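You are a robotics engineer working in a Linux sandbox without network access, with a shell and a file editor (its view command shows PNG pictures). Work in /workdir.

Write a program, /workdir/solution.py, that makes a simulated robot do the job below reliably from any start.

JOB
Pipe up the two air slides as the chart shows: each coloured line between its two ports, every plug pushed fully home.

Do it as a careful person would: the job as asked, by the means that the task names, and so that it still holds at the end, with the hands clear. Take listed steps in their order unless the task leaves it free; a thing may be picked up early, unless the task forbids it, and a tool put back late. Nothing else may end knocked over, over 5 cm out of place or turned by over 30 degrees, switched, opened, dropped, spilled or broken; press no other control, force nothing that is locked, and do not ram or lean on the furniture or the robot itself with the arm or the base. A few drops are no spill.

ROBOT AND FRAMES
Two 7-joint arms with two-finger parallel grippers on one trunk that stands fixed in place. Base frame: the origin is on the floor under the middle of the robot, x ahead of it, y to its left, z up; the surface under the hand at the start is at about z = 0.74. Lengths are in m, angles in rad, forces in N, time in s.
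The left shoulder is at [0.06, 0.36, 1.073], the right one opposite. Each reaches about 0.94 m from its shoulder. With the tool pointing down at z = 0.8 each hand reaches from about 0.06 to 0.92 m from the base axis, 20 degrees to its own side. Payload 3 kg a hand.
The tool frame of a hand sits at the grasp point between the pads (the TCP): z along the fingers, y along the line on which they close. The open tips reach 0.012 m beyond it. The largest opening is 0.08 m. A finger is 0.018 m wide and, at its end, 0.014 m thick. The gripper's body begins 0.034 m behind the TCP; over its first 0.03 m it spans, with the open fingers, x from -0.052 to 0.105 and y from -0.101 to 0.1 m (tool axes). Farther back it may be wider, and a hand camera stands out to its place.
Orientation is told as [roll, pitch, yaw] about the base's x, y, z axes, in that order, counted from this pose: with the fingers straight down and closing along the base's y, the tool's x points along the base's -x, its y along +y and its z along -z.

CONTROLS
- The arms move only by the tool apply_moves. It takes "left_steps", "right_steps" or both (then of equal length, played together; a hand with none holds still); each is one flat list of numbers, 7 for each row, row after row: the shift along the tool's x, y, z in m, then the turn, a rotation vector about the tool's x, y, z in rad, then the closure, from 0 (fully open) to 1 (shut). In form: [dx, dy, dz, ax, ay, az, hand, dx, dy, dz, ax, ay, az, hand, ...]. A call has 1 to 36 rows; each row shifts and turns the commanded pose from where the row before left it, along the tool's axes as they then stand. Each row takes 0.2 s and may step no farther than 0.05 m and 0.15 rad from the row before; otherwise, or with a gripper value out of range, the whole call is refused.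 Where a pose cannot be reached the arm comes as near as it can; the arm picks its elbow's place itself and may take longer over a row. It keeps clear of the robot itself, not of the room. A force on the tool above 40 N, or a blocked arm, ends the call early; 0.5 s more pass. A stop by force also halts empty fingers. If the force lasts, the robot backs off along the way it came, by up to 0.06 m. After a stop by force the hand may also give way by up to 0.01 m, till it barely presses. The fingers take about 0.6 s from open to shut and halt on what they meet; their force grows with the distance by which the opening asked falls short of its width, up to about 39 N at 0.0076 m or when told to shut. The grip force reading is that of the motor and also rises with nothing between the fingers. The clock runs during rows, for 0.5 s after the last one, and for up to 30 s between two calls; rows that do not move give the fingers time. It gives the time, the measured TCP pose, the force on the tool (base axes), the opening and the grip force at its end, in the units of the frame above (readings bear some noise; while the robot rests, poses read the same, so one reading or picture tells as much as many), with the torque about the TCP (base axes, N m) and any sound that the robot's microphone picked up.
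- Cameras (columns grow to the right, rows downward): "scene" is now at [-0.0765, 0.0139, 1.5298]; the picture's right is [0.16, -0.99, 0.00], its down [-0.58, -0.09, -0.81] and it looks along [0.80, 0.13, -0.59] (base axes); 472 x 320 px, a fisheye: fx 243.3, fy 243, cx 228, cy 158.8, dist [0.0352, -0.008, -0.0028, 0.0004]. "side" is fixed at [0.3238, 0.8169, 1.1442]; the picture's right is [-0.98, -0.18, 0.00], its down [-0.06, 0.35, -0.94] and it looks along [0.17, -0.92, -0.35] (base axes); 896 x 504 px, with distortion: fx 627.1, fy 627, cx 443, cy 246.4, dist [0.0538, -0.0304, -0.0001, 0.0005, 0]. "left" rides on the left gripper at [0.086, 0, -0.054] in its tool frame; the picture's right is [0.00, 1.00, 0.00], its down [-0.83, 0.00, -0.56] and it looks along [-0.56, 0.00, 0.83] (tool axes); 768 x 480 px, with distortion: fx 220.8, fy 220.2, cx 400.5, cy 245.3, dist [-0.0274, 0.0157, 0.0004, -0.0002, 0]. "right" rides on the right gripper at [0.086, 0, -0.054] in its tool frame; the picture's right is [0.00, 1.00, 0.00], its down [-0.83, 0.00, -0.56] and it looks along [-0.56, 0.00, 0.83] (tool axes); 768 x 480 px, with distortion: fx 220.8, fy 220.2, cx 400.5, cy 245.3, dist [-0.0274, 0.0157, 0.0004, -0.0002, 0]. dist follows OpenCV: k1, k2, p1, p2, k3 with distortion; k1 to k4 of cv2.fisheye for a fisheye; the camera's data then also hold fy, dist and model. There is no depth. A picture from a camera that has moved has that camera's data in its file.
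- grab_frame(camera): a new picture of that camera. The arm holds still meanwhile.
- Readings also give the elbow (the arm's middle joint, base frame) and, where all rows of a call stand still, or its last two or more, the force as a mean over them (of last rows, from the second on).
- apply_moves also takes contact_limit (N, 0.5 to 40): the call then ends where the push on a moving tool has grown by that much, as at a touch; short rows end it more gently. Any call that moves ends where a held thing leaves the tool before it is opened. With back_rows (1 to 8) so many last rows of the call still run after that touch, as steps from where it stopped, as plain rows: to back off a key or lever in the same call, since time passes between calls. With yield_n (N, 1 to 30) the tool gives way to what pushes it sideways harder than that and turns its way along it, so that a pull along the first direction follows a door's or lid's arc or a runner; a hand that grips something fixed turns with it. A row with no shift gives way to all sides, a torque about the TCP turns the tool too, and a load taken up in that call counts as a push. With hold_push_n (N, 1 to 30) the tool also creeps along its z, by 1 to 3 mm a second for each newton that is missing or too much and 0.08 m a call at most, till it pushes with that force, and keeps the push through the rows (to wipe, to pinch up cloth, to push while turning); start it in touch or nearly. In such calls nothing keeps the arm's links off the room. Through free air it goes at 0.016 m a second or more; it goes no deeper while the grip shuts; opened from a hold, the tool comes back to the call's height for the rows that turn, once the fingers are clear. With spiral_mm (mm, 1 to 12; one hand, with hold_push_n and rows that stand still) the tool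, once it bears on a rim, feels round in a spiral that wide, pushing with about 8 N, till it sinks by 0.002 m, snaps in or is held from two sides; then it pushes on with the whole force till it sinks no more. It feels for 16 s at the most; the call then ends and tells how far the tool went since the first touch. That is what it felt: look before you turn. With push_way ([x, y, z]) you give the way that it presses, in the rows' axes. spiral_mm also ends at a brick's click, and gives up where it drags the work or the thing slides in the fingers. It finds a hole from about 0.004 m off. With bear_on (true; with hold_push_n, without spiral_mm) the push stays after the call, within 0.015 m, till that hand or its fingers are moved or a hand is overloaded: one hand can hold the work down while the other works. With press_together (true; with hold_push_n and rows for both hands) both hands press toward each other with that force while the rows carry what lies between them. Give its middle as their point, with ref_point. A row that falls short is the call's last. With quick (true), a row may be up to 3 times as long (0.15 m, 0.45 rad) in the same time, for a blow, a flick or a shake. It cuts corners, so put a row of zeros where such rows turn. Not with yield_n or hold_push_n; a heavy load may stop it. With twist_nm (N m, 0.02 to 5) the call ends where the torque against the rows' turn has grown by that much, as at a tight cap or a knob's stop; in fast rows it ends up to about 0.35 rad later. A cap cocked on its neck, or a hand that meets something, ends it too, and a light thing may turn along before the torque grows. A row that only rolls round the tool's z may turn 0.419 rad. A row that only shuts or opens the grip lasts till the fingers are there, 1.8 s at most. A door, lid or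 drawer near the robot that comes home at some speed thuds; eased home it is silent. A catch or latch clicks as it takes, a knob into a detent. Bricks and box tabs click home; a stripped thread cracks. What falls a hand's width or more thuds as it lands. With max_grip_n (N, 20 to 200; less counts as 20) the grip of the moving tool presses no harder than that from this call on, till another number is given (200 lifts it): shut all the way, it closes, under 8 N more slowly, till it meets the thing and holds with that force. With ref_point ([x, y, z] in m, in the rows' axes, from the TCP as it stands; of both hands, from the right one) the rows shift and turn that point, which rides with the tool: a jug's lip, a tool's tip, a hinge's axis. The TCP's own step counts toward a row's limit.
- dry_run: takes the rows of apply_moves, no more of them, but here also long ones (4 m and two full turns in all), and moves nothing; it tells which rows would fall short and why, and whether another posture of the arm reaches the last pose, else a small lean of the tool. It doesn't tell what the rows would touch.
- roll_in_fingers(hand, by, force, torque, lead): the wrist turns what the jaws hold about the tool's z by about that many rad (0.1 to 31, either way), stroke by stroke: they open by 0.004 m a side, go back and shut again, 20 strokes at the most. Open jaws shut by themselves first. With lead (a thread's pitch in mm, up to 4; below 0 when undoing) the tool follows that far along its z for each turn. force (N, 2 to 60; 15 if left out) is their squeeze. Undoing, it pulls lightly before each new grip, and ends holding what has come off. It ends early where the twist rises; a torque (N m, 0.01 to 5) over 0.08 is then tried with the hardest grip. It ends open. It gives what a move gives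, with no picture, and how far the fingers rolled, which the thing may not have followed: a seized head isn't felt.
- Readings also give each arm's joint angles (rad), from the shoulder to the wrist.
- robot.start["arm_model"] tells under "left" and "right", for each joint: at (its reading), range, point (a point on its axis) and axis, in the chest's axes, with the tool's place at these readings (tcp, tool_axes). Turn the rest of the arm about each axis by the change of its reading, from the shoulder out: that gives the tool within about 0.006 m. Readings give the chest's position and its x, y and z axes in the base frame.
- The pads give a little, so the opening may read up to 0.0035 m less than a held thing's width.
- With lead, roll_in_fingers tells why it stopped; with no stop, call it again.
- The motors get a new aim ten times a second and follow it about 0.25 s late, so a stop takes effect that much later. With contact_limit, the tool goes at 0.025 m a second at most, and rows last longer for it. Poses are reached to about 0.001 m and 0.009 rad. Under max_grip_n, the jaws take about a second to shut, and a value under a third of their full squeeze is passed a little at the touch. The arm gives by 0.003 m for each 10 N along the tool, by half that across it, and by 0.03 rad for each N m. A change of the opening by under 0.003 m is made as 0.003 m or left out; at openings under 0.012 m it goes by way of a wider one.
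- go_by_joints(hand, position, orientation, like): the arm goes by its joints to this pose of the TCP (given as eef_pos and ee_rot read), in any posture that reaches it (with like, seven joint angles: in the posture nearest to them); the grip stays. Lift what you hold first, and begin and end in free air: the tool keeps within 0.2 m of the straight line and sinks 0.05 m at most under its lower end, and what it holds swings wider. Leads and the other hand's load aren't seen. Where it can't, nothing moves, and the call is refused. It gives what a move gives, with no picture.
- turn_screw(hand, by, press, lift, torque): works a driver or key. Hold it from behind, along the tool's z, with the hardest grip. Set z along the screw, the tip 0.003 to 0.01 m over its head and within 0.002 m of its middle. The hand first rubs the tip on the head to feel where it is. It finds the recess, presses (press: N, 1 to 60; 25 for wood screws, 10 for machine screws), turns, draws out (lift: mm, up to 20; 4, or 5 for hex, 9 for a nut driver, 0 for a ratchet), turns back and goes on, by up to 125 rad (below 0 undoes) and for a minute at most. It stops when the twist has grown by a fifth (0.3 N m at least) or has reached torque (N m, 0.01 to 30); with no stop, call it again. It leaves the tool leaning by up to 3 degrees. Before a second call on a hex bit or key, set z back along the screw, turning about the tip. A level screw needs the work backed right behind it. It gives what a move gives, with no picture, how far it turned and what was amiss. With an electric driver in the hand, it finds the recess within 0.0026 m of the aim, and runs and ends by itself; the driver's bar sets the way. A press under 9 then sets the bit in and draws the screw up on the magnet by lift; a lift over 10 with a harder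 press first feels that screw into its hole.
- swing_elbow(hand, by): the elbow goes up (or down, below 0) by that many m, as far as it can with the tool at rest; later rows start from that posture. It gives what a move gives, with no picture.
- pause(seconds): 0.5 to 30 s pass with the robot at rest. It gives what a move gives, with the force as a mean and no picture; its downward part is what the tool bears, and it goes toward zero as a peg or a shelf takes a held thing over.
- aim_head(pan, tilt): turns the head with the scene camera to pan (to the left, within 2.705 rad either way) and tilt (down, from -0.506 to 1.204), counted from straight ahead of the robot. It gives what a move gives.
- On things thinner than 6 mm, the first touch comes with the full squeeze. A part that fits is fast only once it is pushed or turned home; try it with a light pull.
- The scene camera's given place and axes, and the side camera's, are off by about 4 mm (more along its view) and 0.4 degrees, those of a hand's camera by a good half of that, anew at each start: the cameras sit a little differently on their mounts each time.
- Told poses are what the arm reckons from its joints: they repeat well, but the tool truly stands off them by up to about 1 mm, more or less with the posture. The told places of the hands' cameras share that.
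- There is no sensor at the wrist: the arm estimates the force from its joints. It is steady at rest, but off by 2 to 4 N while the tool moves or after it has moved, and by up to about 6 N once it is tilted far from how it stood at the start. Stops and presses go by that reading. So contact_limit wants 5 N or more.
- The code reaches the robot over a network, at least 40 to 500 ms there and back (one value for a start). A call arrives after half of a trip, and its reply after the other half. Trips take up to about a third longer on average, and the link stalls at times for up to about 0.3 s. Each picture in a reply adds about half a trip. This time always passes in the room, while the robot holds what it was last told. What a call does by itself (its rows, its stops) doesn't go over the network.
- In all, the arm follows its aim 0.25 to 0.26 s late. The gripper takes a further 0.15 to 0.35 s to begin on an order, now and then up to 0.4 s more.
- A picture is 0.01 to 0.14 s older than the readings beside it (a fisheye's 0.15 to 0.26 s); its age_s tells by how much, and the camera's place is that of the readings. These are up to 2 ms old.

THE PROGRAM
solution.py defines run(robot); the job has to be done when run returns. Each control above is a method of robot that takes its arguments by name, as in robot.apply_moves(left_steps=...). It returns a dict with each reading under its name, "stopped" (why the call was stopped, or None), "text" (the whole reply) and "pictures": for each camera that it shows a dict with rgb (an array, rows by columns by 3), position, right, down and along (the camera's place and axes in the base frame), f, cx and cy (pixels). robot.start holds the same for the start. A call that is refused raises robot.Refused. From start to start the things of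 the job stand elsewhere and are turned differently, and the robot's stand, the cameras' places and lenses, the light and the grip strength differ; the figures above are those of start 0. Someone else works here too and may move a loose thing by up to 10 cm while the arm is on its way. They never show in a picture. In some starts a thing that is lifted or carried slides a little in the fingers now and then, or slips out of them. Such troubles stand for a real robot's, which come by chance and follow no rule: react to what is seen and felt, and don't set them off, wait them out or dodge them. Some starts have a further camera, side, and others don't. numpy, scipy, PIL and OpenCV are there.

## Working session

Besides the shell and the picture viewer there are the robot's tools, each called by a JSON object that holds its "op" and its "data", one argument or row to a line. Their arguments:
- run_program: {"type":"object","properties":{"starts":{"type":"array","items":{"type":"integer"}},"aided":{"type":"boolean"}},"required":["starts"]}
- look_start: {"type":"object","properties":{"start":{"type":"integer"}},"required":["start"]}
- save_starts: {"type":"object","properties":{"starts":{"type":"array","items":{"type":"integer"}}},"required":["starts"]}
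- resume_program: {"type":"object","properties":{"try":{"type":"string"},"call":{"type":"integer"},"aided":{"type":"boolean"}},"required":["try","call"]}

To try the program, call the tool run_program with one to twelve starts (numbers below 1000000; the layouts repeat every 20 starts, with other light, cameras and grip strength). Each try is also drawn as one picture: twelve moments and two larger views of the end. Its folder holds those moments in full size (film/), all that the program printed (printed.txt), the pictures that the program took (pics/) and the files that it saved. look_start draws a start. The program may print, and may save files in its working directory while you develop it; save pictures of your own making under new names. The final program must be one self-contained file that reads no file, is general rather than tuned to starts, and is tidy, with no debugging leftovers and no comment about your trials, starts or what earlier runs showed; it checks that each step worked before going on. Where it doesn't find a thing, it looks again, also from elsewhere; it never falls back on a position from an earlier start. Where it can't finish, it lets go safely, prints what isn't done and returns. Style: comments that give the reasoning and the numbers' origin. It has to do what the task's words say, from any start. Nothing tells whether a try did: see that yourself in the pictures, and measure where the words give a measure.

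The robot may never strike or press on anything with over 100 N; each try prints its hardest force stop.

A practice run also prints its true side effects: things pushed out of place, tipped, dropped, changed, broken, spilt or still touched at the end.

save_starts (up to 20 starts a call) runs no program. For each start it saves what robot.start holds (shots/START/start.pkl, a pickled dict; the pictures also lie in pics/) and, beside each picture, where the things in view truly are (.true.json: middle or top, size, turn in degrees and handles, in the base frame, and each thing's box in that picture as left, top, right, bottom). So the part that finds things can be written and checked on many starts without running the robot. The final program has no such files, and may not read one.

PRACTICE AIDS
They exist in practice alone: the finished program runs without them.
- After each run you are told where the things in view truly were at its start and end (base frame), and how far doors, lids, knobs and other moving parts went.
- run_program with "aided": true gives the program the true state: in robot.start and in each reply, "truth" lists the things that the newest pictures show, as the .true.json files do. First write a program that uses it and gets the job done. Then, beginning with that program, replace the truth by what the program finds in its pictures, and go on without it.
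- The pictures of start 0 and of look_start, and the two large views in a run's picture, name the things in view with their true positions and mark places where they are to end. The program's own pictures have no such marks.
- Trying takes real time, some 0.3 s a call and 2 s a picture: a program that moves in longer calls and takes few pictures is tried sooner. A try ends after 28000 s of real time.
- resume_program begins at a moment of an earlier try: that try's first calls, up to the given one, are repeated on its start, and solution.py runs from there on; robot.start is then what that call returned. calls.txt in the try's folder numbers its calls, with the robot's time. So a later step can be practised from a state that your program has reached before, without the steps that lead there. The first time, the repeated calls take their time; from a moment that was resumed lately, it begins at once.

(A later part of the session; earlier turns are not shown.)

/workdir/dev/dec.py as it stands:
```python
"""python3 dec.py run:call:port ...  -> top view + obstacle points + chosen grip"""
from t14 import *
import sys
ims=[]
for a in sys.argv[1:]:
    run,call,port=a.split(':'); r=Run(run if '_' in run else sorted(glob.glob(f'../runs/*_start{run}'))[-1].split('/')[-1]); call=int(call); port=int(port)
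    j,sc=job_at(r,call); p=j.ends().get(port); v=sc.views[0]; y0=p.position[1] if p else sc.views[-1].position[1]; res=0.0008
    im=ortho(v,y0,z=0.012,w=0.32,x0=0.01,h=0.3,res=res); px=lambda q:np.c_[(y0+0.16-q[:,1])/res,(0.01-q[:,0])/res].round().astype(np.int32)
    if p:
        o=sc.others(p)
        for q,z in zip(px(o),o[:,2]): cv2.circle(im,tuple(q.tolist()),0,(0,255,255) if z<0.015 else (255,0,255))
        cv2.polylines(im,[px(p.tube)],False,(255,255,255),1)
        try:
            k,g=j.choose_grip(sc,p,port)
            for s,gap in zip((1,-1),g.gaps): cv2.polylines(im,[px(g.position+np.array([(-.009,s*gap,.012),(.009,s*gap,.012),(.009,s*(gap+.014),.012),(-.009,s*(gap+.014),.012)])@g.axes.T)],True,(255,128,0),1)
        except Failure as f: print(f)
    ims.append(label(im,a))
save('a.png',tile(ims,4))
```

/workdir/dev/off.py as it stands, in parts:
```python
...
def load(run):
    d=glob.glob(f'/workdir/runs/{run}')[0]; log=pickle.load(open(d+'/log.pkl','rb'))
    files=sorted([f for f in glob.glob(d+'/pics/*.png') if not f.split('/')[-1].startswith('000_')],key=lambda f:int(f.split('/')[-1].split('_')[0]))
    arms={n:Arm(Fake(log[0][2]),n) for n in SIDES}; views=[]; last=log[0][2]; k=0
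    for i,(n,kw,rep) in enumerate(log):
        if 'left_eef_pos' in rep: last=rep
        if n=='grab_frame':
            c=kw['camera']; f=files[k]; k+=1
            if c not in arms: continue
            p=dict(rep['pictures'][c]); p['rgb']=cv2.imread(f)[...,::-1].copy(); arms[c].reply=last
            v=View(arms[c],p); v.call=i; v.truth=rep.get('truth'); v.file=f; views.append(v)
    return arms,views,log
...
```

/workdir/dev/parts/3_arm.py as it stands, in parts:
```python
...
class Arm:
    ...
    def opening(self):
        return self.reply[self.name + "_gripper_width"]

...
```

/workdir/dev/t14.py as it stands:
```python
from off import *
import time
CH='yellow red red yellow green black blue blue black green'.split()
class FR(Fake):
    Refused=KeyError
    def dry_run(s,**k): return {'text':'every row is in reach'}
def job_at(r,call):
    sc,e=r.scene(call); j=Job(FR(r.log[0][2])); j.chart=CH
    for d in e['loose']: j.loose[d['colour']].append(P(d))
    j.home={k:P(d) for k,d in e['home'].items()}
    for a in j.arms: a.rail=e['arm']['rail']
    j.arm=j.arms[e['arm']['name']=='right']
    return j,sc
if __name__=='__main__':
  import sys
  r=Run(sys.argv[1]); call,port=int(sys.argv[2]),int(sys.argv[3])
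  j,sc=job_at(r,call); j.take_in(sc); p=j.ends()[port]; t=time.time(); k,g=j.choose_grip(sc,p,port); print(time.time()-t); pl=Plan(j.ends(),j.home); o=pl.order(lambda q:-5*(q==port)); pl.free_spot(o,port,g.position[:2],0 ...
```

View /workdir/dev/a.png

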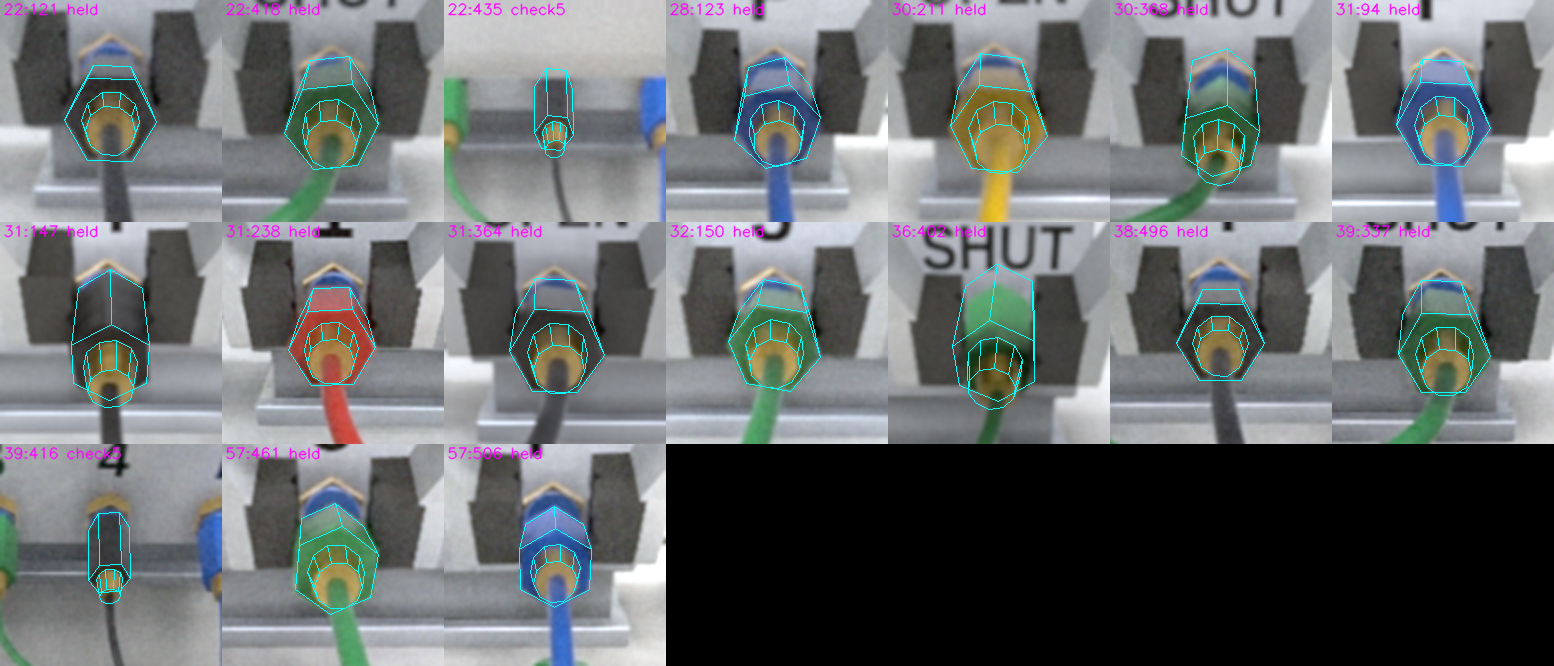

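```bash
cd /workdir/dev; python3 - <<'EOF'
import pickle
log=pickle.load(open('/workdir/runs/010_start34/log.pkl','rb'))
print([l for l in log[375][2]['text'].split('\n') if 'reach' in l or 'right_joint' in l])
EOF
python3 dec.py 28:311:3 30:345:5 31:384:9 31:393:3 32:203:5 32:418:2 34:454:7 35:368:9 36:386:9 38:391:5 39:226:3 22:343:9 >/dev/null
```

```text
['right_joint angles: [0.84, 0.958, -0.155, 1.325, 2.845, -0.572, -2.149]', 'right hand out of reach, approached as far as the arm can: row 1 (row 1: joint 5, 6 at its end (1 is at the shoulder); short by 0.005 m and 0.017 rad)']
```

View /workdir/dev/a.png

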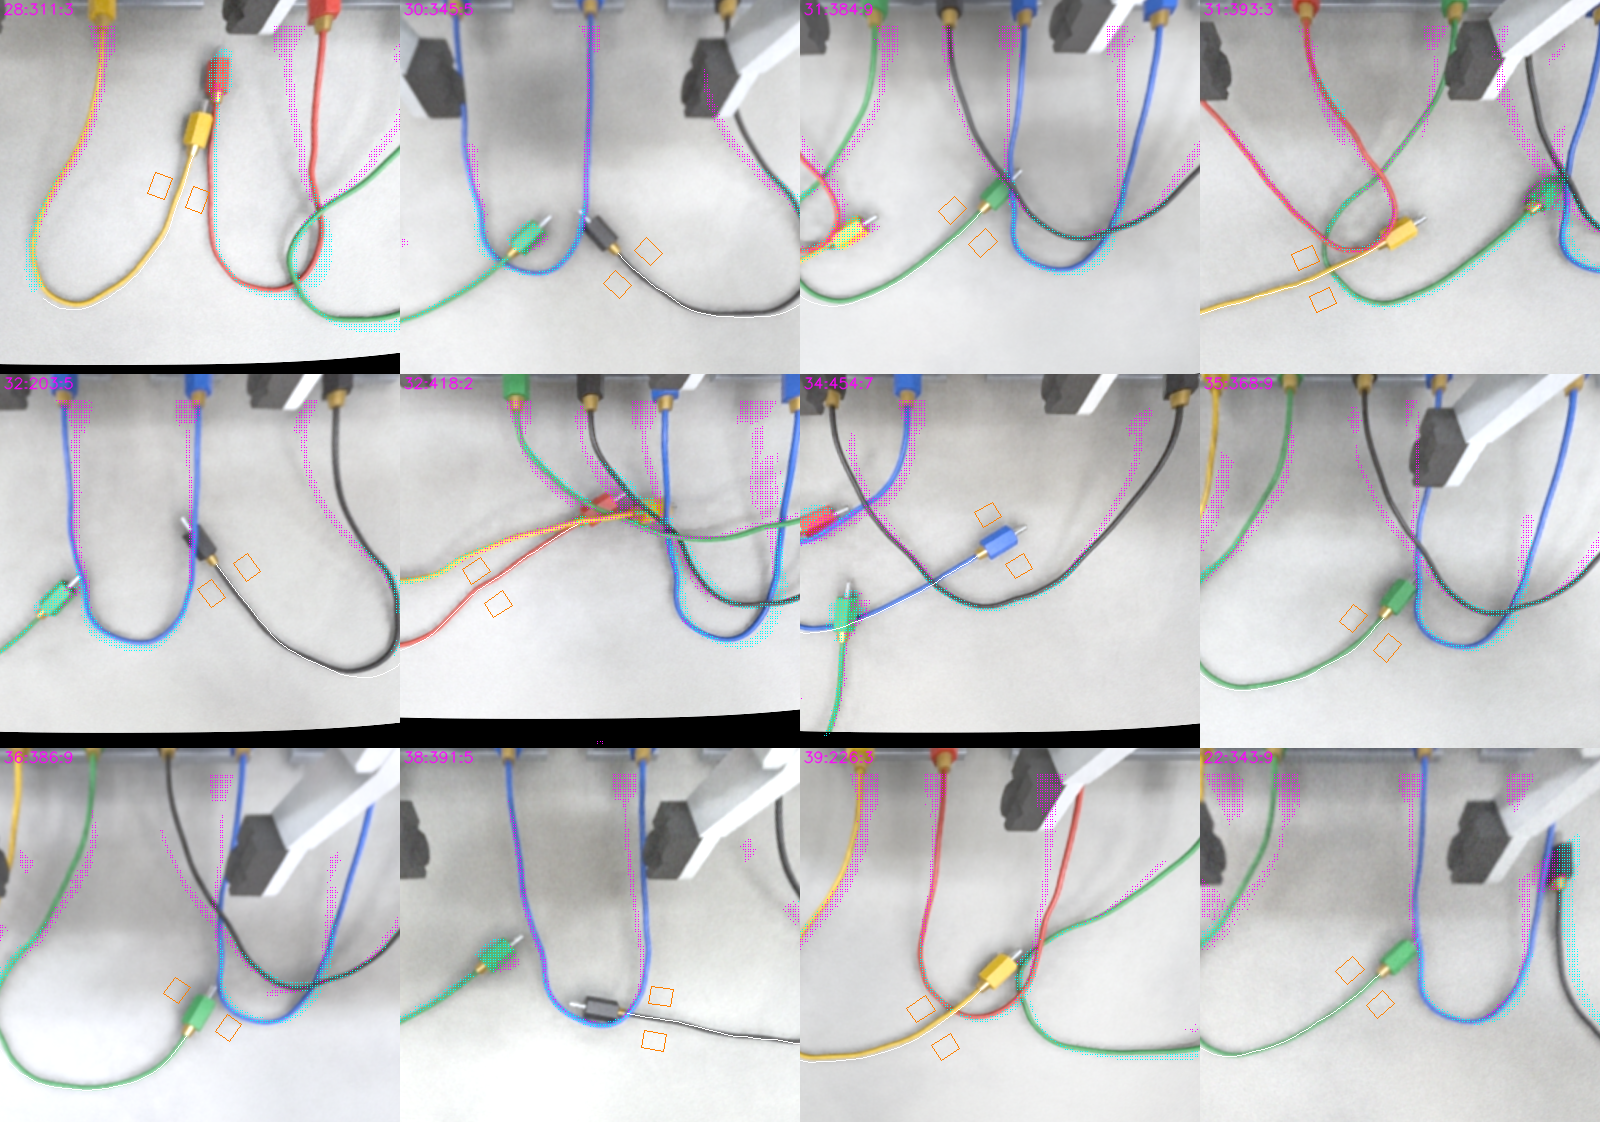

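```bash
cd /workdir/dev; grep -E 'PORT|spot|laid|plan|give' ../runs/010_start57/notes.txt | sed -n '1,200p' | cut -c1-150 | awk -F'[][]' '$2>=290' ; python3 dec.py 57:193:6 57:307:6 57:332:4 57:346:6 57:385:6 57:424:6 57:446:4 57:490:6 57:585:9 57:611:9 >/dev/null
```

```text
[290] plan 6:0.7 4:0.7 5:0.1 9:0.9
[300] PORT 6 left blue [-0.1416 -0.0342  0.008 ] 0.38 q 1.25 tube 1.12 [0.011 0.011] 0.0 clean yaw 0.56 0
[300] plan 6:0.7 4:0.7 5:0.1 9:0.9
[307] PORT 6 left blue [-0.1417 -0.0342  0.008 ] 0.38 q 1.24 tube 1.12 [0.011 0.011] 0.0 clean yaw 0.56 0
[313] spot 6 [-0.205  -0.0639] 0.07 [-0.165  -0.1639] 1.11 2.35 was 2.35
[315] laid [-0.1646 -0.1636  0.0648] False [ 1.1999  0.8002 -0.8   ]
[321] plan 4:0.7 6:0.4 5:0.1 9:0.9
[332] PORT 4 left green [-0.1439  0.0172  0.008 ] 0.53 q 1.17 body 0.88 [0.0224 0.0184] 0.0 DIRTY yaw 0.93 0
[332] plan 6:0.9 4:0.7 5:0.1 9:0.9
[339] PORT 6 left blue [-0.1417 -0.0339  0.008 ] 0.38 q 1.24 tube 1.57 [0.011 0.011] -0.03 clean yaw 0.56 0
[339] plan 6:0.7 4:0.7 5:0.1 9:0.9
[346] PORT 6 left blue [-0.1417 -0.034   0.008 ] 0.39 q 1.24 tube 1.58 [0.011 0.011] 0.0 clean yaw 0.57 0
[352] spot 6 [-0.2051 -0.0639] 0.07 [-0.1651 -0.1639] 1.11 2.36 was 2.37
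[354] laid [-0.1653 -0.1634  0.0659] False [ 0.9998  1.0002 -0.5   ]
[360] plan 4:0.7 6:0.4 5:0.1 9:0.9
[371] PORT 4 left green [-0.144   0.0172  0.008 ] 0.53 q 1.17 body 1.14 [0.0224 0.0224] 0.03 DIRTY yaw 0.93 0
[371] plan 6:0.9 4:0.7 5:0.1 9:0.9
[378] PORT 6 left blue [-0.1416 -0.0339  0.008 ] 0.39 q 1.24 tube 1.99 [0.011 0.011] 0.0 clean yaw 0.57 0
[378] plan 6:0.7 4:0.7 5:0.1 9:0.9
[385] PORT 6 left blue [-0.1415 -0.0341  0.008 ] 0.38 q 1.23 tube 1.88 [0.011 0.011] -0.03 clean yaw 0.56 0
[391] spot 6 [-0.2049 -0.0637] 0.07 [-0.1649 -0.1637] 1.11 2.37 was 2.38
[393] laid [-0.1642 -0.1635  0.0658] False [ 0.3001 -0.5    -1.    ]
[399] plan 4:0.7 6:0.4 5:0.1 9:0.9
[410] PORT 4 left green [-0.1441  0.0171  0.008 ] 0.53 q 1.17 body 0.8 [0.0224 0.0224] 0.0 DIRTY yaw 0.93 0
[410] plan 6:0.8 4:0.7 5:0.1 9:0.9
[417] PORT 6 left blue [-0.1417 -0.0338  0.008 ] 0.38 q 1.26 tube 2.37 [0.011 0.011] -0.03 clean yaw 0.56 0
[417] plan 6:0.7 4:0.7 5:0.1 9:0.9
[424] PORT 6 left blue [-0.1415 -0.0339  0.008 ] 0.38 q 1.24 tube 2.48 [0.015 0.015] -0.03 clean yaw 0.96 0
[430] spot 6 [-0.2047 -0.0639] 0.07 [-0.1647 -0.1639] 1.11 2.36 was 2.36
[433] laid [-0.1644 -0.1636  0.0649] False [ 0.2 -0.1 -0.3]
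[439] plan 4:0.7 6:0.4 5:0.1 9:0.9
[446] PORT 4 left green [-0.1439  0.0173  0.008 ] 0.53 q 1.14 body 0.48 [0.0224 0.0224] 0.0 clean yaw 0.93 0
[470] plan 6:1.9 5:0.1 9:0.9
[476] plan 6:0.7 5:0.1 9:1.6
[483] PORT 6 left blue [-0.071  -0.0167  0.008 ] 0.29 q 1.27 body 0.76 [0.0204 0.0224] 0.0 clean yaw -0.11 0
[483] plan 6:0.7 5:0.1 9:1.6
[490] PORT 6 left blue [-0.0709 -0.017   0.008 ] 0.29 q 1.26 body 0.77 [0.0194 0.0224] 0.0 clean yaw -0.11 0
[515] plan 5:0.1 9:1.6
[515] spot 9 [-0.0952 -0.0071] 0.0 [-0.1752 -0.0071] -0.65 0.46 was 1.74
[547] plan 5:0.1 9:3.3
[547] spot 9 [-0.028  -0.0616] 0.0 [-0.188  -0.0016] -0.88 0.63 was 3.44
[556] PORT 5 right black [-0.0928 -0.1958  0.008 ] 0.07 q 1.08 body 0.0 [0.0171 0.0171] 0.0 clean yaw 0.07 0
[578] plan 9:3.1
[585] PORT 9 right green [-0.027  -0.0595  0.008 ] -0.29 q 0.53 tube 1.69 [0.011 0.007] 0.0 clean yaw -0.74 0
[592] spot 9 [-0.196  -0.0388] 0.17 [-0.196   0.1212] -0.78 3.16 was 2.21
[594] laid [-0.1963  0.1203  0.0647] False [ 1.7991 -1.601  -2.2   ]
[600] plan 9:1.7
[611] PORT 9 right green [-0.0866 -0.0192  0.008 ] -0.17 q 1.03 tube 1.62 [0.015 0.015] 0.0 clean yaw 0.09 0
[617] spot 9 [-0.1555 -0.0056] 0.07 [-0.2755  0.0344] -0.11 1.28 was 2.21
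[618] laid [-0.2755  0.0343  0.0646] False [ 1.5983 -2.9009 -2.2   ]
```

View /workdir/dev/a.png

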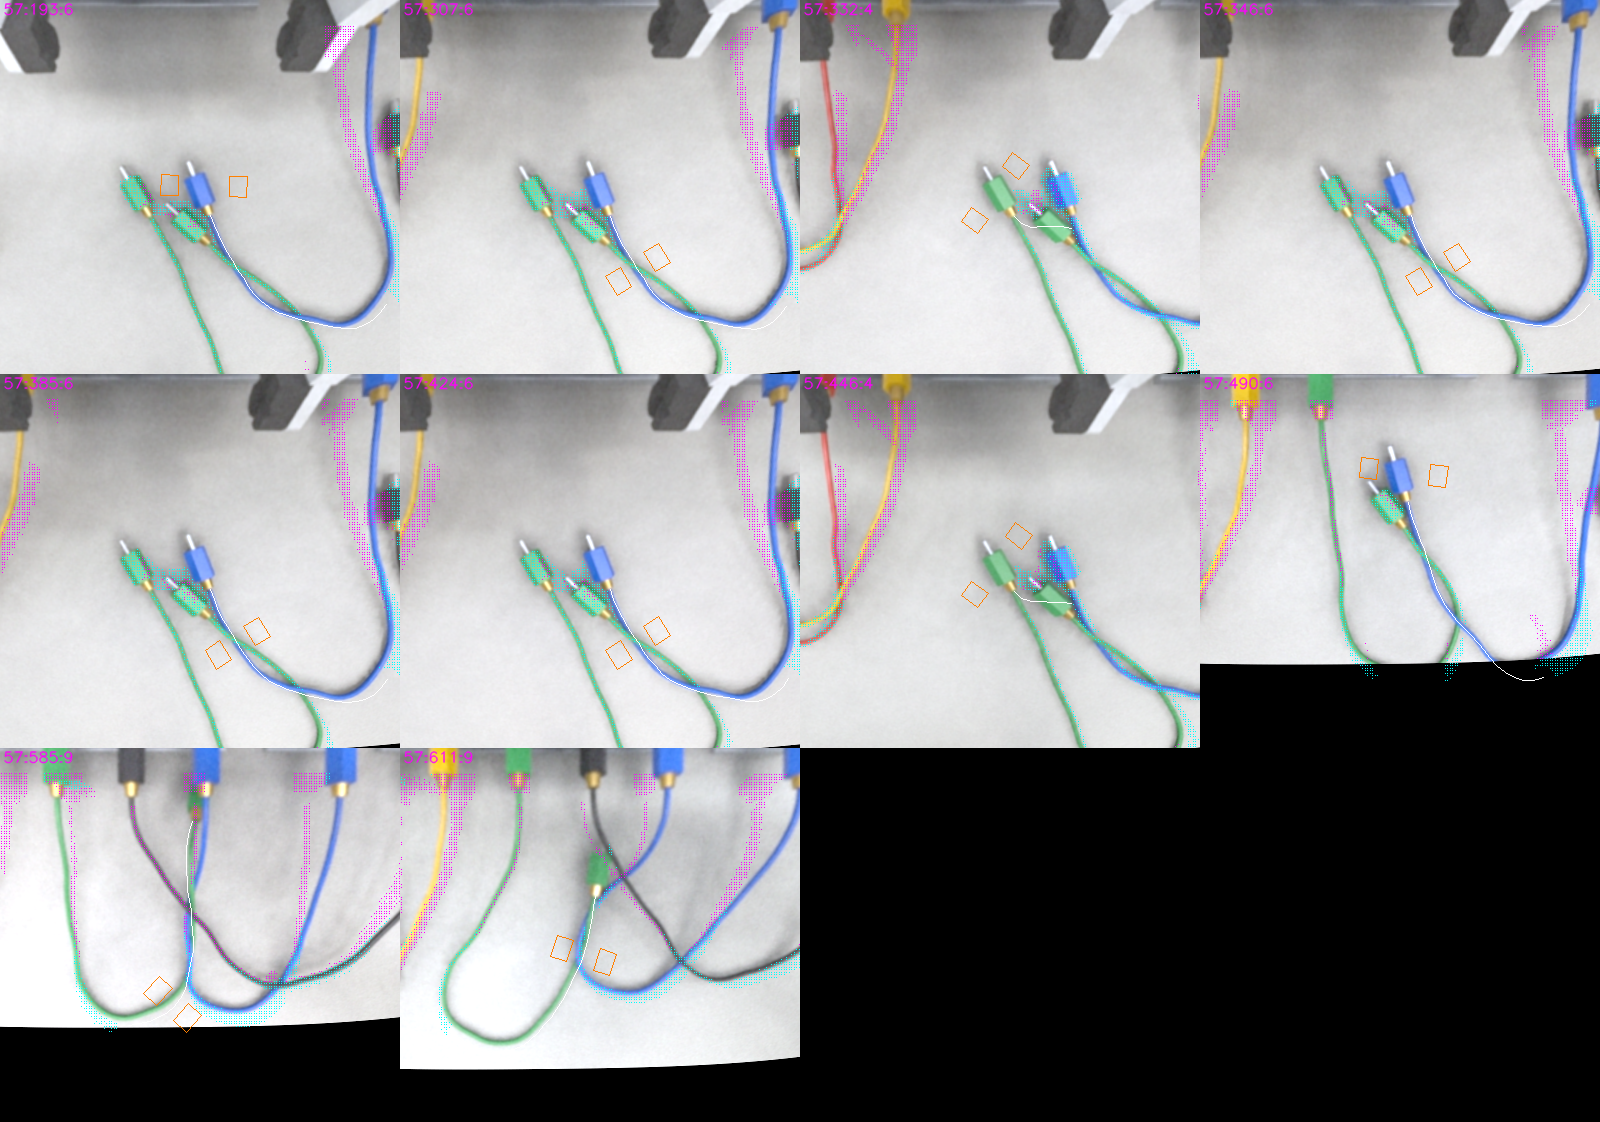

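```bash
cd /workdir/dev; python3 - <<'EOF'
from off import *
import re
out=[]
for d in sorted(glob.glob('/workdir/runs/0[01][90]*')):
    if not glob.glob(d+'/notes.txt'): continue
    log=pickle.load(open(d+'/log.pkl','rb')); kind=None
    for l in open(d+'/notes.txt'):
        if 'PORT' in l: kind='tube' in l; h=l.split()[3]
        if re.match(r'\[\d+\] grip',l) and kind:
            c=int(l[1:l.index(']')]); out.append('%s:%d z%.0f w%.1f'%(d[-2:],c,1000*(log[c][2][h+'_eef_pos'][2]-0.74),1000*log[c][2][h+'_gripper_width']))
print(', '.join(out))
EOF
grep -E 'PORT|spot|laid|plan|give' ../runs/010_start46/notes.txt | cut -c1-130 ; python3 dec.py 46:50:5 46:105:4 46:253:6 46:262:3 46:295:7 46:320:6 46:357:4 46:380:5 46:410:8 46:453:4 46:545:4 46:567:4 >/dev/null
```

```text
20:414 z13 w2.4, 21:282 z13 w2.7, 26:287 z14 w3.0, 26:419 z14 w2.7, 26:502 z13 w3.0, 26:617 z14 w2.7, 27:398 z13 w2.5, 29:376 z13 w2.3, 33:366 z16 w2.9, 33:383 z14 w2.9, 33:404 z15 w2.5, 33:422 z15 w2.2, 33:440 z14 w2.5, 33:785 z41 w2.2, 37:489 z14 w2.7, 22:388 z14 w2.6, 28:365 z13 w2.9, 30:505 z22 w2.2, 31:408 z14 w2.3, 31:447 z14 w2.3, 31:526 z27 w2.3, 32:335 z14 w2.6, 32:443 z13 w2.6, 32:497 z14 w2.6, 34:548 z14 w2.0, 35:374 z13 w2.5, 36:426 z13 w2.8, 36:447 z13 w2.8, 38:466 z13 w2.2, 39:359 z13 w2.5, 46:277 z13 w3.0, 46:363 z13 w2.9, 46:469 z14 w2.9, 46:523 z16 w3.5, 46:551 z20 w3.7, 46:574 z22 w2.9, 57:313 z26 w0.0, 57:352 z26 w0.0, 57:391 z26 w0.0, 57:430 z26 w0.0, 57:592 z13 w2.9, 57:617 z26 w0.0
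[43] plan 9:0.0 0:0.0 1:0.0 2:0.5 7:0.0 6:0.3 5:1.0 8:1.0 4:1.6 3:1.7
[43] spot 5 [-0.0825 -0.2429] 0.0 [-0.1625 -0.2429] 0.28 5.36 was 6.2
[50] PORT 5 right black [-0.083 -0.243  0.008] -0.29 q 1.12 body 0.0 [0.0171 0.0171] 0.0 clean yaw -0.29 0
[58] spot 5 [-0.0849 -0.2425] 0.002 [-0.1649 -0.2425] 0.29 5.35 was 6.21
[60] laid [-0.1645 -0.242   0.0801] False [-0.6006 -1.9998 -2.    ]
[66] plan 9:0.0 0:0.0 1:0.0 2:0.5 7:0.0 6:0.3 5:0.1 8:1.0 4:1.6 3:1.7
[66] spot 8 [-0.1055 -0.3241] 0.0 [-0.1455 -0.3241] 0.25 5.17 was 5.25
[66] spot 4 [-0.0434  0.0925] 0.0 [-0.0434  0.0925] -0.19 5.57 was 5.25
[77] PORT 9 right green [-0.033   0.0089  0.008 ] 0.13 q 1.2 body 0.02 [0.0186 0.0186] 0.0 clean yaw 0.03 0
[99] plan 7:0.0 0:0.0 1:0.0 2:0.5 6:0.3 5:0.1 8:1.0 4:1.6 3:1.7
[105] plan 0:0.0 1:0.1 2:1.5 6:1.2 7:0.2 5:0.1 8:1.0 4:1.2 3:1.7
[105] spot 3 [-0.0761  0.2768] 0.0 [-0.1161  0.1968] 0.14 5.96 was 6.85
[114] PORT 3 left yellow [-0.0764  0.2768  0.008 ] -0.13 q 1.13 body 0.0 [0.0171 0.0171] 0.0 clean yaw -0.13 0
[122] spot 3 [-0.0783  0.2771] 0.002 [-0.1183  0.1971] 0.13 5.97 was 6.84
[124] laid [-0.1177  0.1968  0.0797] False [ 0.3  0.9 -0.5]
[130] plan 1:0.1 2:1.5 6:1.2 7:0.2 5:0.1 8:1.0 4:1.2 0:0.0 3:0.7
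[130] spot 2 [-0.1246 -0.0807] 0.0 [-0.1646  0.0193] 0.34 4.97 was 5.89
[137] PORT 2 left red [-0.1246 -0.0808  0.008 ] -0.34 q 1.27 body 0.04 [0.0186 0.0186] 0.0 clean yaw -0.24 0
[145] spot 2 [-0.1265 -0.0801] 0.002 [-0.1665  0.0199] 0.34 4.97 was 5.89
[147] laid [-0.1662  0.0204  0.0799] False [ 1.8 -0.1 -0.5]
[153] plan 1:0.1 2:0.4 6:1.2 7:0.2 5:0.1 8:1.0 4:1.2 0:0.0 3:0.7
[153] spot 3 [-0.1164  0.1971] 0.0 [-0.1164  0.1971] 0.36 4.9 was 4.85
[164] PORT 1 left red [-0.12    0.0877  0.008 ] 0.01 q 1.38 body 0.0 [0.0171 0.0171] 0.0 clean yaw 0.01 0
[186] plan 2:0.4 6:1.2 7:0.5 5:0.1 8:1.0 4:1.4 0:0.0 3:0.7
[186] spot 3 [-0.1136  0.1941] 0.0 [-0.1536  0.0941] 0.3 5.33 was 5.32
[193] PORT 2 left red [-0.1601  0.0146  0.008 ] -0.97 q 1.39 body 0.0 [0.0171 0.0171] 0.0 clean yaw -0.97 0
[215] plan 0:0.0 6:1.1 7:0.2 5:0.1 8:1.0 4:1.4 3:0.7
[222] PORT 0 left yellow [-0.0662  0.3595  0.008 ] 0.12 q 1.14 body 0.0 [0.0171 0.0171] 0.0 clean yaw 0.12 0
[244] plan 6:1.1 7:0.2 5:0.1 8:1.0 4:1.4 3:0.3
[253] PORT 6 right blue [-0.1347 -0.1307  0.008 ] -0.38 q 1.09 tube 0.98 [0.011 0.011] 0.0 clean yaw -0.42 0
[253] plan 3:0.3 6:1.1 7:0.2 5:0.1 8:1.0 4:1.7
[253] spot 4 [-0.0767  0.0554] 0.0 [-0.1567  0.0154] -1.15 3.4 was 4.44
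[262] PORT 3 left yellow [-0.113   0.1935  0.008 ] -0.29 q 1.11 tube 1.01 [0.011 0.008] 0.0 clean yaw -0.29 0
[262] plan 6:0.6 7:0.1 5:0.1 8:1.0 4:1.5 3:0.9
[271] PORT 6 right blue [-0.135  -0.1304  0.008 ] -0.37 q 1.08 tube 0.97 [0.011 0.011] 0.0 clean yaw -0.37 0
[277] spot 6 [-0.1704 -0.1159] 0.038 [-0.2104 -0.0759] 0.39 3.7 was 4.22
[279] laid [-0.2102 -0.0755  0.0658] False [ 1.8    -0.1006 -2.    ]
[285] plan 7:0.0 6:0.1 5:0.1 8:1.0 4:1.5 3:0.9
[292] PORT 7 right blue [-0.1351 -0.153   0.008 ] 0.0 q 1.23 body 0.0 [0.0171 0.0171] 0.0 clean yaw 0.0 0
[314] plan 6:0.1 5:0.8 8:0.8 4:1.5 3:0.9
[321] PORT 6 right blue [-0.1479 -0.0405  0.008 ] 0.79 q 1.15 body 0.0 [0.0171 0.0171] 0.0 clean yaw 0.79 0
[343] plan 5:0.8 8:0.8 4:2.5 3:0.9
[343] spot 8 [-0.1055 -0.3241] 0.0 [-0.1055 -0.3241] 0.25 5.06 was 5.05
[343] spot 4 [-0.0814  0.0086] 0.0 [-0.0814  0.0486] -1.11 2.32 was 5.05
[350] PORT 4 right green [-0.0808  0.0094  0.008 ] 1.1 q 1.19 tube 1.31 [0.007 0.011] 0.0 clean yaw 0.97 0
[350] plan 5:0.8 8:0.8 4:2.5 3:1.0
[350] spot 8 [-0.1055 -0.3241] 0.0 [-0.1055 -0.3241] 0.25 5.06 was 5.04
[350] spot 4 [-0.0808  0.0094] 0.0 [-0.0808  0.0494] -1.1 2.32 was 5.04
[357] PORT 4 right green [-0.0811  0.0093  0.008 ] 1.11 q 1.19 tube 1.35 [0.011 0.011] 0.0 clean yaw 0.88 0
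[363] spot 4 [-0.1406 -0.1098] 0.133 [-0.1806 -0.2098] 0.05 4.9 was 5.04
[365] laid [-0.1807 -0.2093  0.0646] False [ 0.9005  1.6997 -0.6   ]
[371] plan 5:0.8 8:0.8 3:1.0 4:2.0
[371] spot 8 [-0.1055 -0.3241] 0.0 [-0.1055 -0.3241] 0.25 4.56 was 4.53
[371] spot 4 [-0.1266 -0.088 ] 0.0 [-0.0866  0.052 ] -0.99 2.57 was 4.53
[378] PORT 5 right black [-0.1617 -0.2422  0.008 ] -0.04 q 1.18 body 0.0 [0.0171 0.0171] 0.0 clean yaw -0.04 0
[400] plan 8:1.5 3:1.0 4:1.1
[407] PORT 8 right black [-0.1085 -0.322   0.008 ] -1.04 q 1.06 body 0.0 [0.0171 0.0171] 0.0 clean yaw -1.04 0
[429] plan 3:1.0 4:1.1
[438] PORT 3 left yellow [-0.1131  0.1935  0.008 ] -0.3 q 1.11 tube 1.02 [0.011 0.007] 0.0 clean yaw -0.3 0
[438] plan 4:1.1 3:1.0
[446] plan 4:3.4 3:1.0
[453] PORT 4 right green [-0.0283 -0.0263  0.008 ] 0.16 q 1.21 tube 2.3 [0.007 0.007] 0.0 DIRTY yaw 0.84 0
[453] plan 3:1.0 4:3.4
[462] PORT 3 left yellow [-0.113   0.1936  0.008 ] -0.29 q 1.12 tube 1.02 [0.011 0.007] 0.0 clean yaw -0.29 0
[469] spot 3 [-0.1573  0.2071] 0.046 [-0.1573  0.1071] 0.29 3.53 was 4.33
[471] laid [-0.1578  0.1069  0.0649] False [1.2 0.7 0. ]
[477] plan 3:0.1 4:3.4
[484] PORT 3 left yellow [-0.1162  0.0845  0.008 ] -0.63 q 1.1 body 0.0 [0.0171 0.0171] 0.0 clean yaw -0.63 0
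[506] plan 4:3.4
[517] PORT 4 right green [-0.0284 -0.0265  0.008 ] 0.17 q 1.21 tube 2.2 [0.007 0.007] 0.0 DIRTY yaw 0.84 0
[523] spot 4 [-0.139  -0.0817] 0.124 [-0.1765 -0.1317] 0.18 3.51 was 3.38
[525] laid [-0.1463 -0.0922  0.0291] True [ 6.2015  4.798  -1.    ]
[525] give way [-0.1463 -0.0922  0.0291] [ 6.2015  4.798  -1.    ]
[532] plan 4:2.6
[538] plan 4:2.3
[545] PORT 4 right green [-0.06    0.0234  0.008 ] 0.87 q 1.2 tube 3.14 [0.007 0.007] 0.0 DIRTY yaw 0.92 0
[551] spot 4 [-0.123  -0.0759] 0.118 [-0.1605 -0.1009] -0.13 2.86 was 2.33
[553] laid [-0.141  -0.0865  0.0339] True [ 8.5022  6.9973 -0.9   ]
[553] give way [-0.141  -0.0865  0.0339] [ 8.5022  6.9973 -0.9   ]
[560] plan 4:2.0
[567] PORT 4 right green [-0.0697  0.0224  0.008 ] 0.97 q 1.18 tube 3.5 [0.007 0.011] 0.0 clean yaw 0.88 0
[574] spot 4 [-0.1345 -0.0943] 0.133 [-0.0945 -0.2343] 0.51 2.28 was 2.16
[575] laid [-0.0945 -0.2348  0.0642] False [-1.0994  2.0004 -1.5   ]
```

View /workdir/dev/a.png

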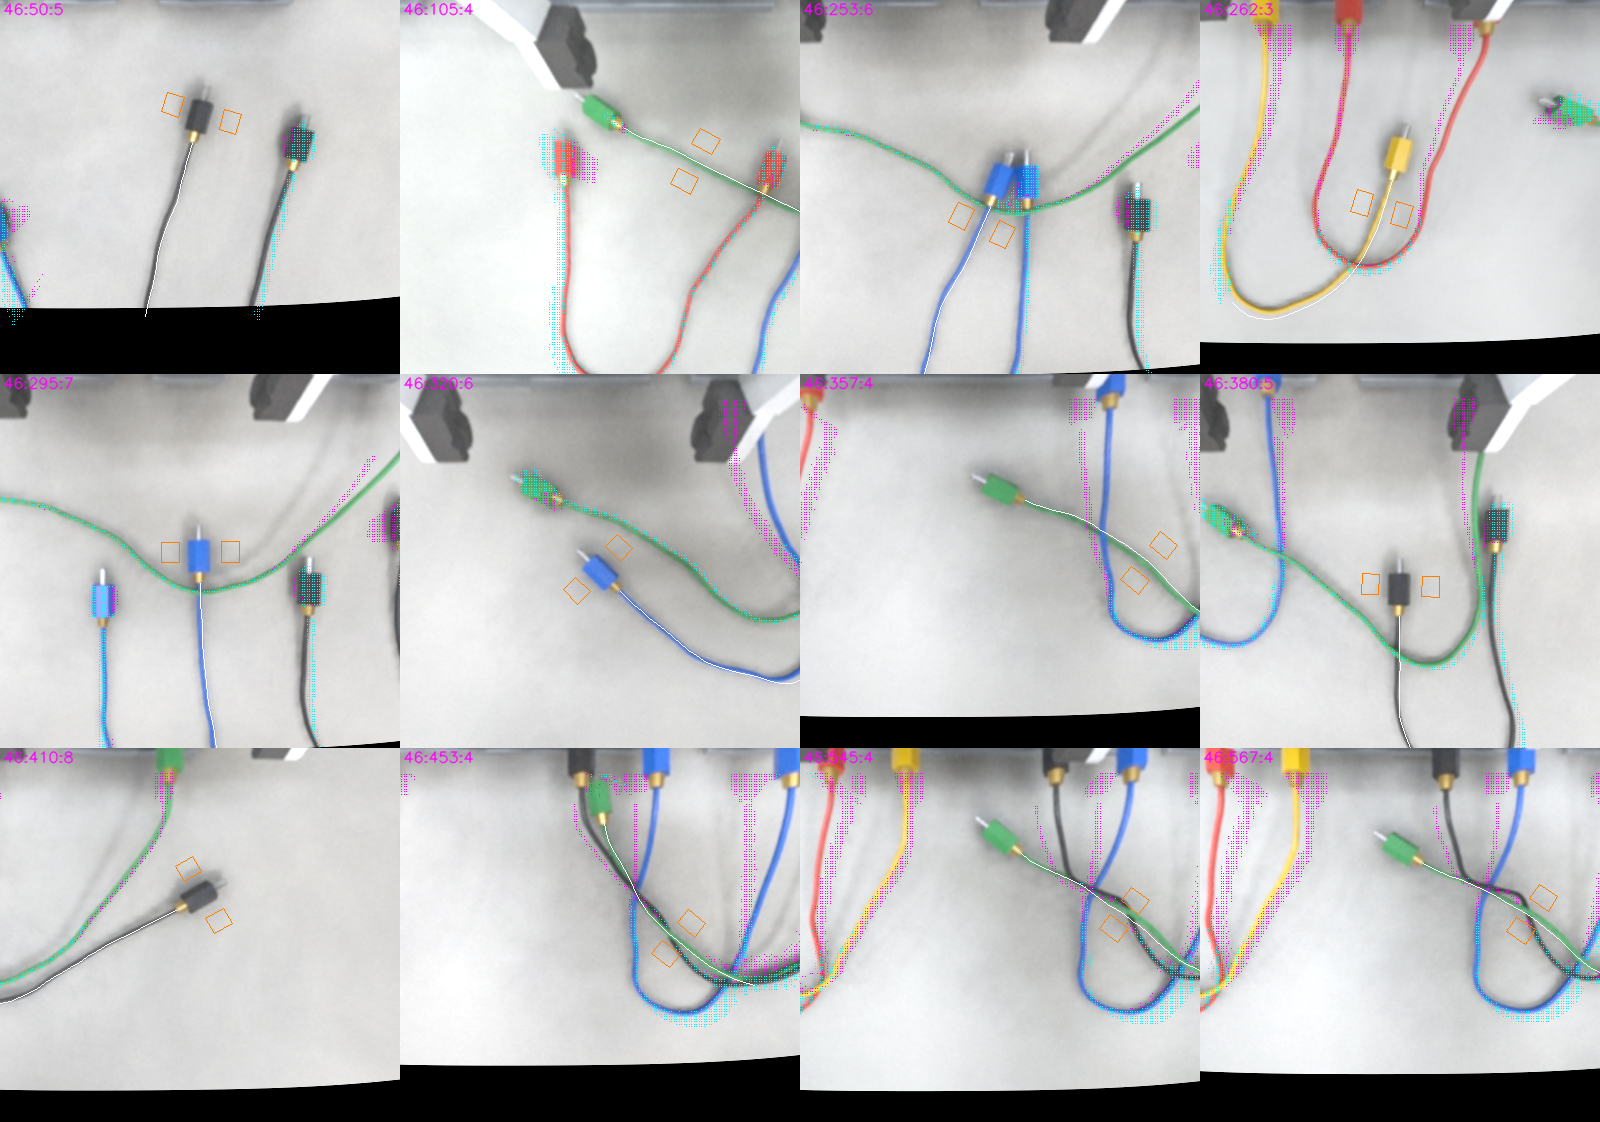

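```bash
cd /workdir/dev; for s in 31 35 36 22; do grep -E 'PORT 9|spot 9|laid' ../runs/010_start$s/notes.txt | cut -c1-130 | awk -F'[][]' '$2>=365'; echo; done ; python3 dec.py 31:402:9 31:441:9 31:480:9 35:368:9 35:389:9 35:412:9 36:420:9 36:441:9 36:462:9 22:382:9 22:403:9 34:565:9 >/dev/null
```

```text
[384] PORT 9 right green [-0.143  -0.0478  0.008 ] -0.77 q 0.93 tube 0.96 [0.011 0.011] 0.0 clean yaw -0.82 0
[402] PORT 9 right green [-0.1433 -0.0476  0.008 ] -0.78 q 0.92 tube 0.96 [0.011 0.011] 0.0 clean yaw -0.78 0
[408] spot 9 [-0.1706 -0.0208] 0.038 [-0.2106 -0.0008] 0.78 1.87 was 3.76
[410] laid [-0.2103 -0.0012  0.0654] False [-0.3997  0.5002  0.2   ]
[423] PORT 9 right green [-0.1592 -0.0455  0.008 ] -0.63 q 1.19 tube 1.37 [0.011 0.011] 0.0 clean yaw -0.67 0
[441] PORT 9 right green [-0.1589 -0.0457  0.008 ] -0.63 q 1.08 tube 1.4 [0.011 0.011] 0.0 clean yaw -0.72 0
[447] spot 9 [-0.1959 -0.0179] 0.046 [-0.2359  0.0021] 0.64 1.97 was 3.64
[449] laid [-0.236   0.0018  0.0654] False [0.0002 0.4    0.1   ]
[473] PORT 9 right green [-0.1821 -0.047   0.008 ] -0.54 q 1.15 body 1.33 [0.0171 0.0131] 0.0 clean yaw -0.54 0
[480] PORT 9 right green [-0.182  -0.0473  0.008 ] -0.54 q 1.15 body 1.4 [0.0171 0.0131] 0.0 clean yaw -0.54 0
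[528] laid [-0.1899  0.1007  0.0658] False [1.8999 0.5003 0.7   ]

[368] PORT 9 right green [-0.1673 -0.0415  0.008 ] -0.66 q 1.17 tube 0.96 [0.011 0.011] 0.0 clean yaw -0.71 0
[374] spot 9 [-0.1969 -0.0175] 0.038 [-0.1969  0.0025] 0.68 0.4 was 1.86
[376] laid [-0.1968  0.0028  0.0653] False [ 0.0013  1.1    -1.    ]
[389] PORT 9 right green [-0.1579 -0.0381  0.008 ] -0.88 q 1.2 body 1.39 [0.0224 0.0184] 0.0 DIRTY yaw -1.28 0
[397] spot 9 [-0.1592 -0.0366] 0.002 [-0.1592  0.0009] 0.88 0.4 was 2.07
[399] laid [-0.1592  0.0005  0.0247] False [-0.3992  0.7005  0.1   ]
[412] PORT 9 right green [-0.154  -0.0165  0.008 ] -0.78 q 1.15 body 0.32 [0.0186 0.0186] 0.0 clean yaw -0.68 0

[386] PORT 9 right green [-0.2008 -0.0381  0.008 ] -0.53 q 1.16 body 0.47 [0.0199 0.0159] 0.0 clean yaw -0.33 4
[402] spot 9 [-0.2025 -0.0371] 0.002 [-0.1775 -0.0058] 0.53 0.36 was 1.12
[404] laid [-0.1771 -0.006   0.0792] False [-1.3038 -2.3979 -0.8   ]
[420] PORT 9 right green [-0.132  -0.0288  0.008 ] -0.37 q 1.17 tube 0.96 [0.011 0.011] 0.0 clean yaw -0.51 0
[426] spot 9 [-0.1674 -0.0141] 0.038 [-0.2074 -0.0141] 0.39 0.38 was 1.97
[428] laid [-0.2071 -0.0145  0.0648] False [ 1.2032  1.9981 -0.9   ]
[441] PORT 9 right green [-0.1681 -0.0485  0.008 ] -0.66 q 1.16 tube 1.3 [0.011 0.011] 0.0 clean yaw -0.75 0
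[447] spot 9 [-0.1984 -0.025 ] 0.038 [-0.1984 -0.005 ] 0.66 0.29 was 2.06
[449] laid [-0.1977 -0.0047  0.065 ] False [-0.0019 -1.2    -1.1   ]
[462] PORT 9 right green [-0.1606 -0.0365  0.008 ] -0.61 q 1.17 body 0.74 [0.0224 0.0184] 0.0 clean yaw -1.01 0

[382] PORT 9 right green [-0.1557 -0.0465  0.008 ] -0.83 q 1.03 tube 0.96 [0.011 0.011] 0.0 clean yaw -0.87 0
[388] spot 9 [-0.1815 -0.0183] 0.038 [-0.2215 -0.0183] 0.83 0.43 was 2.29
[390] laid [-0.2207 -0.0181  0.0651] False [-0.8998  0.1022 -1.3   ]
[403] PORT 9 right green [-0.184  -0.0459  0.008 ] -0.84 q 1.11 body 0.44 [0.0224 0.0224] 0.0 clean yaw -1.24 0
```

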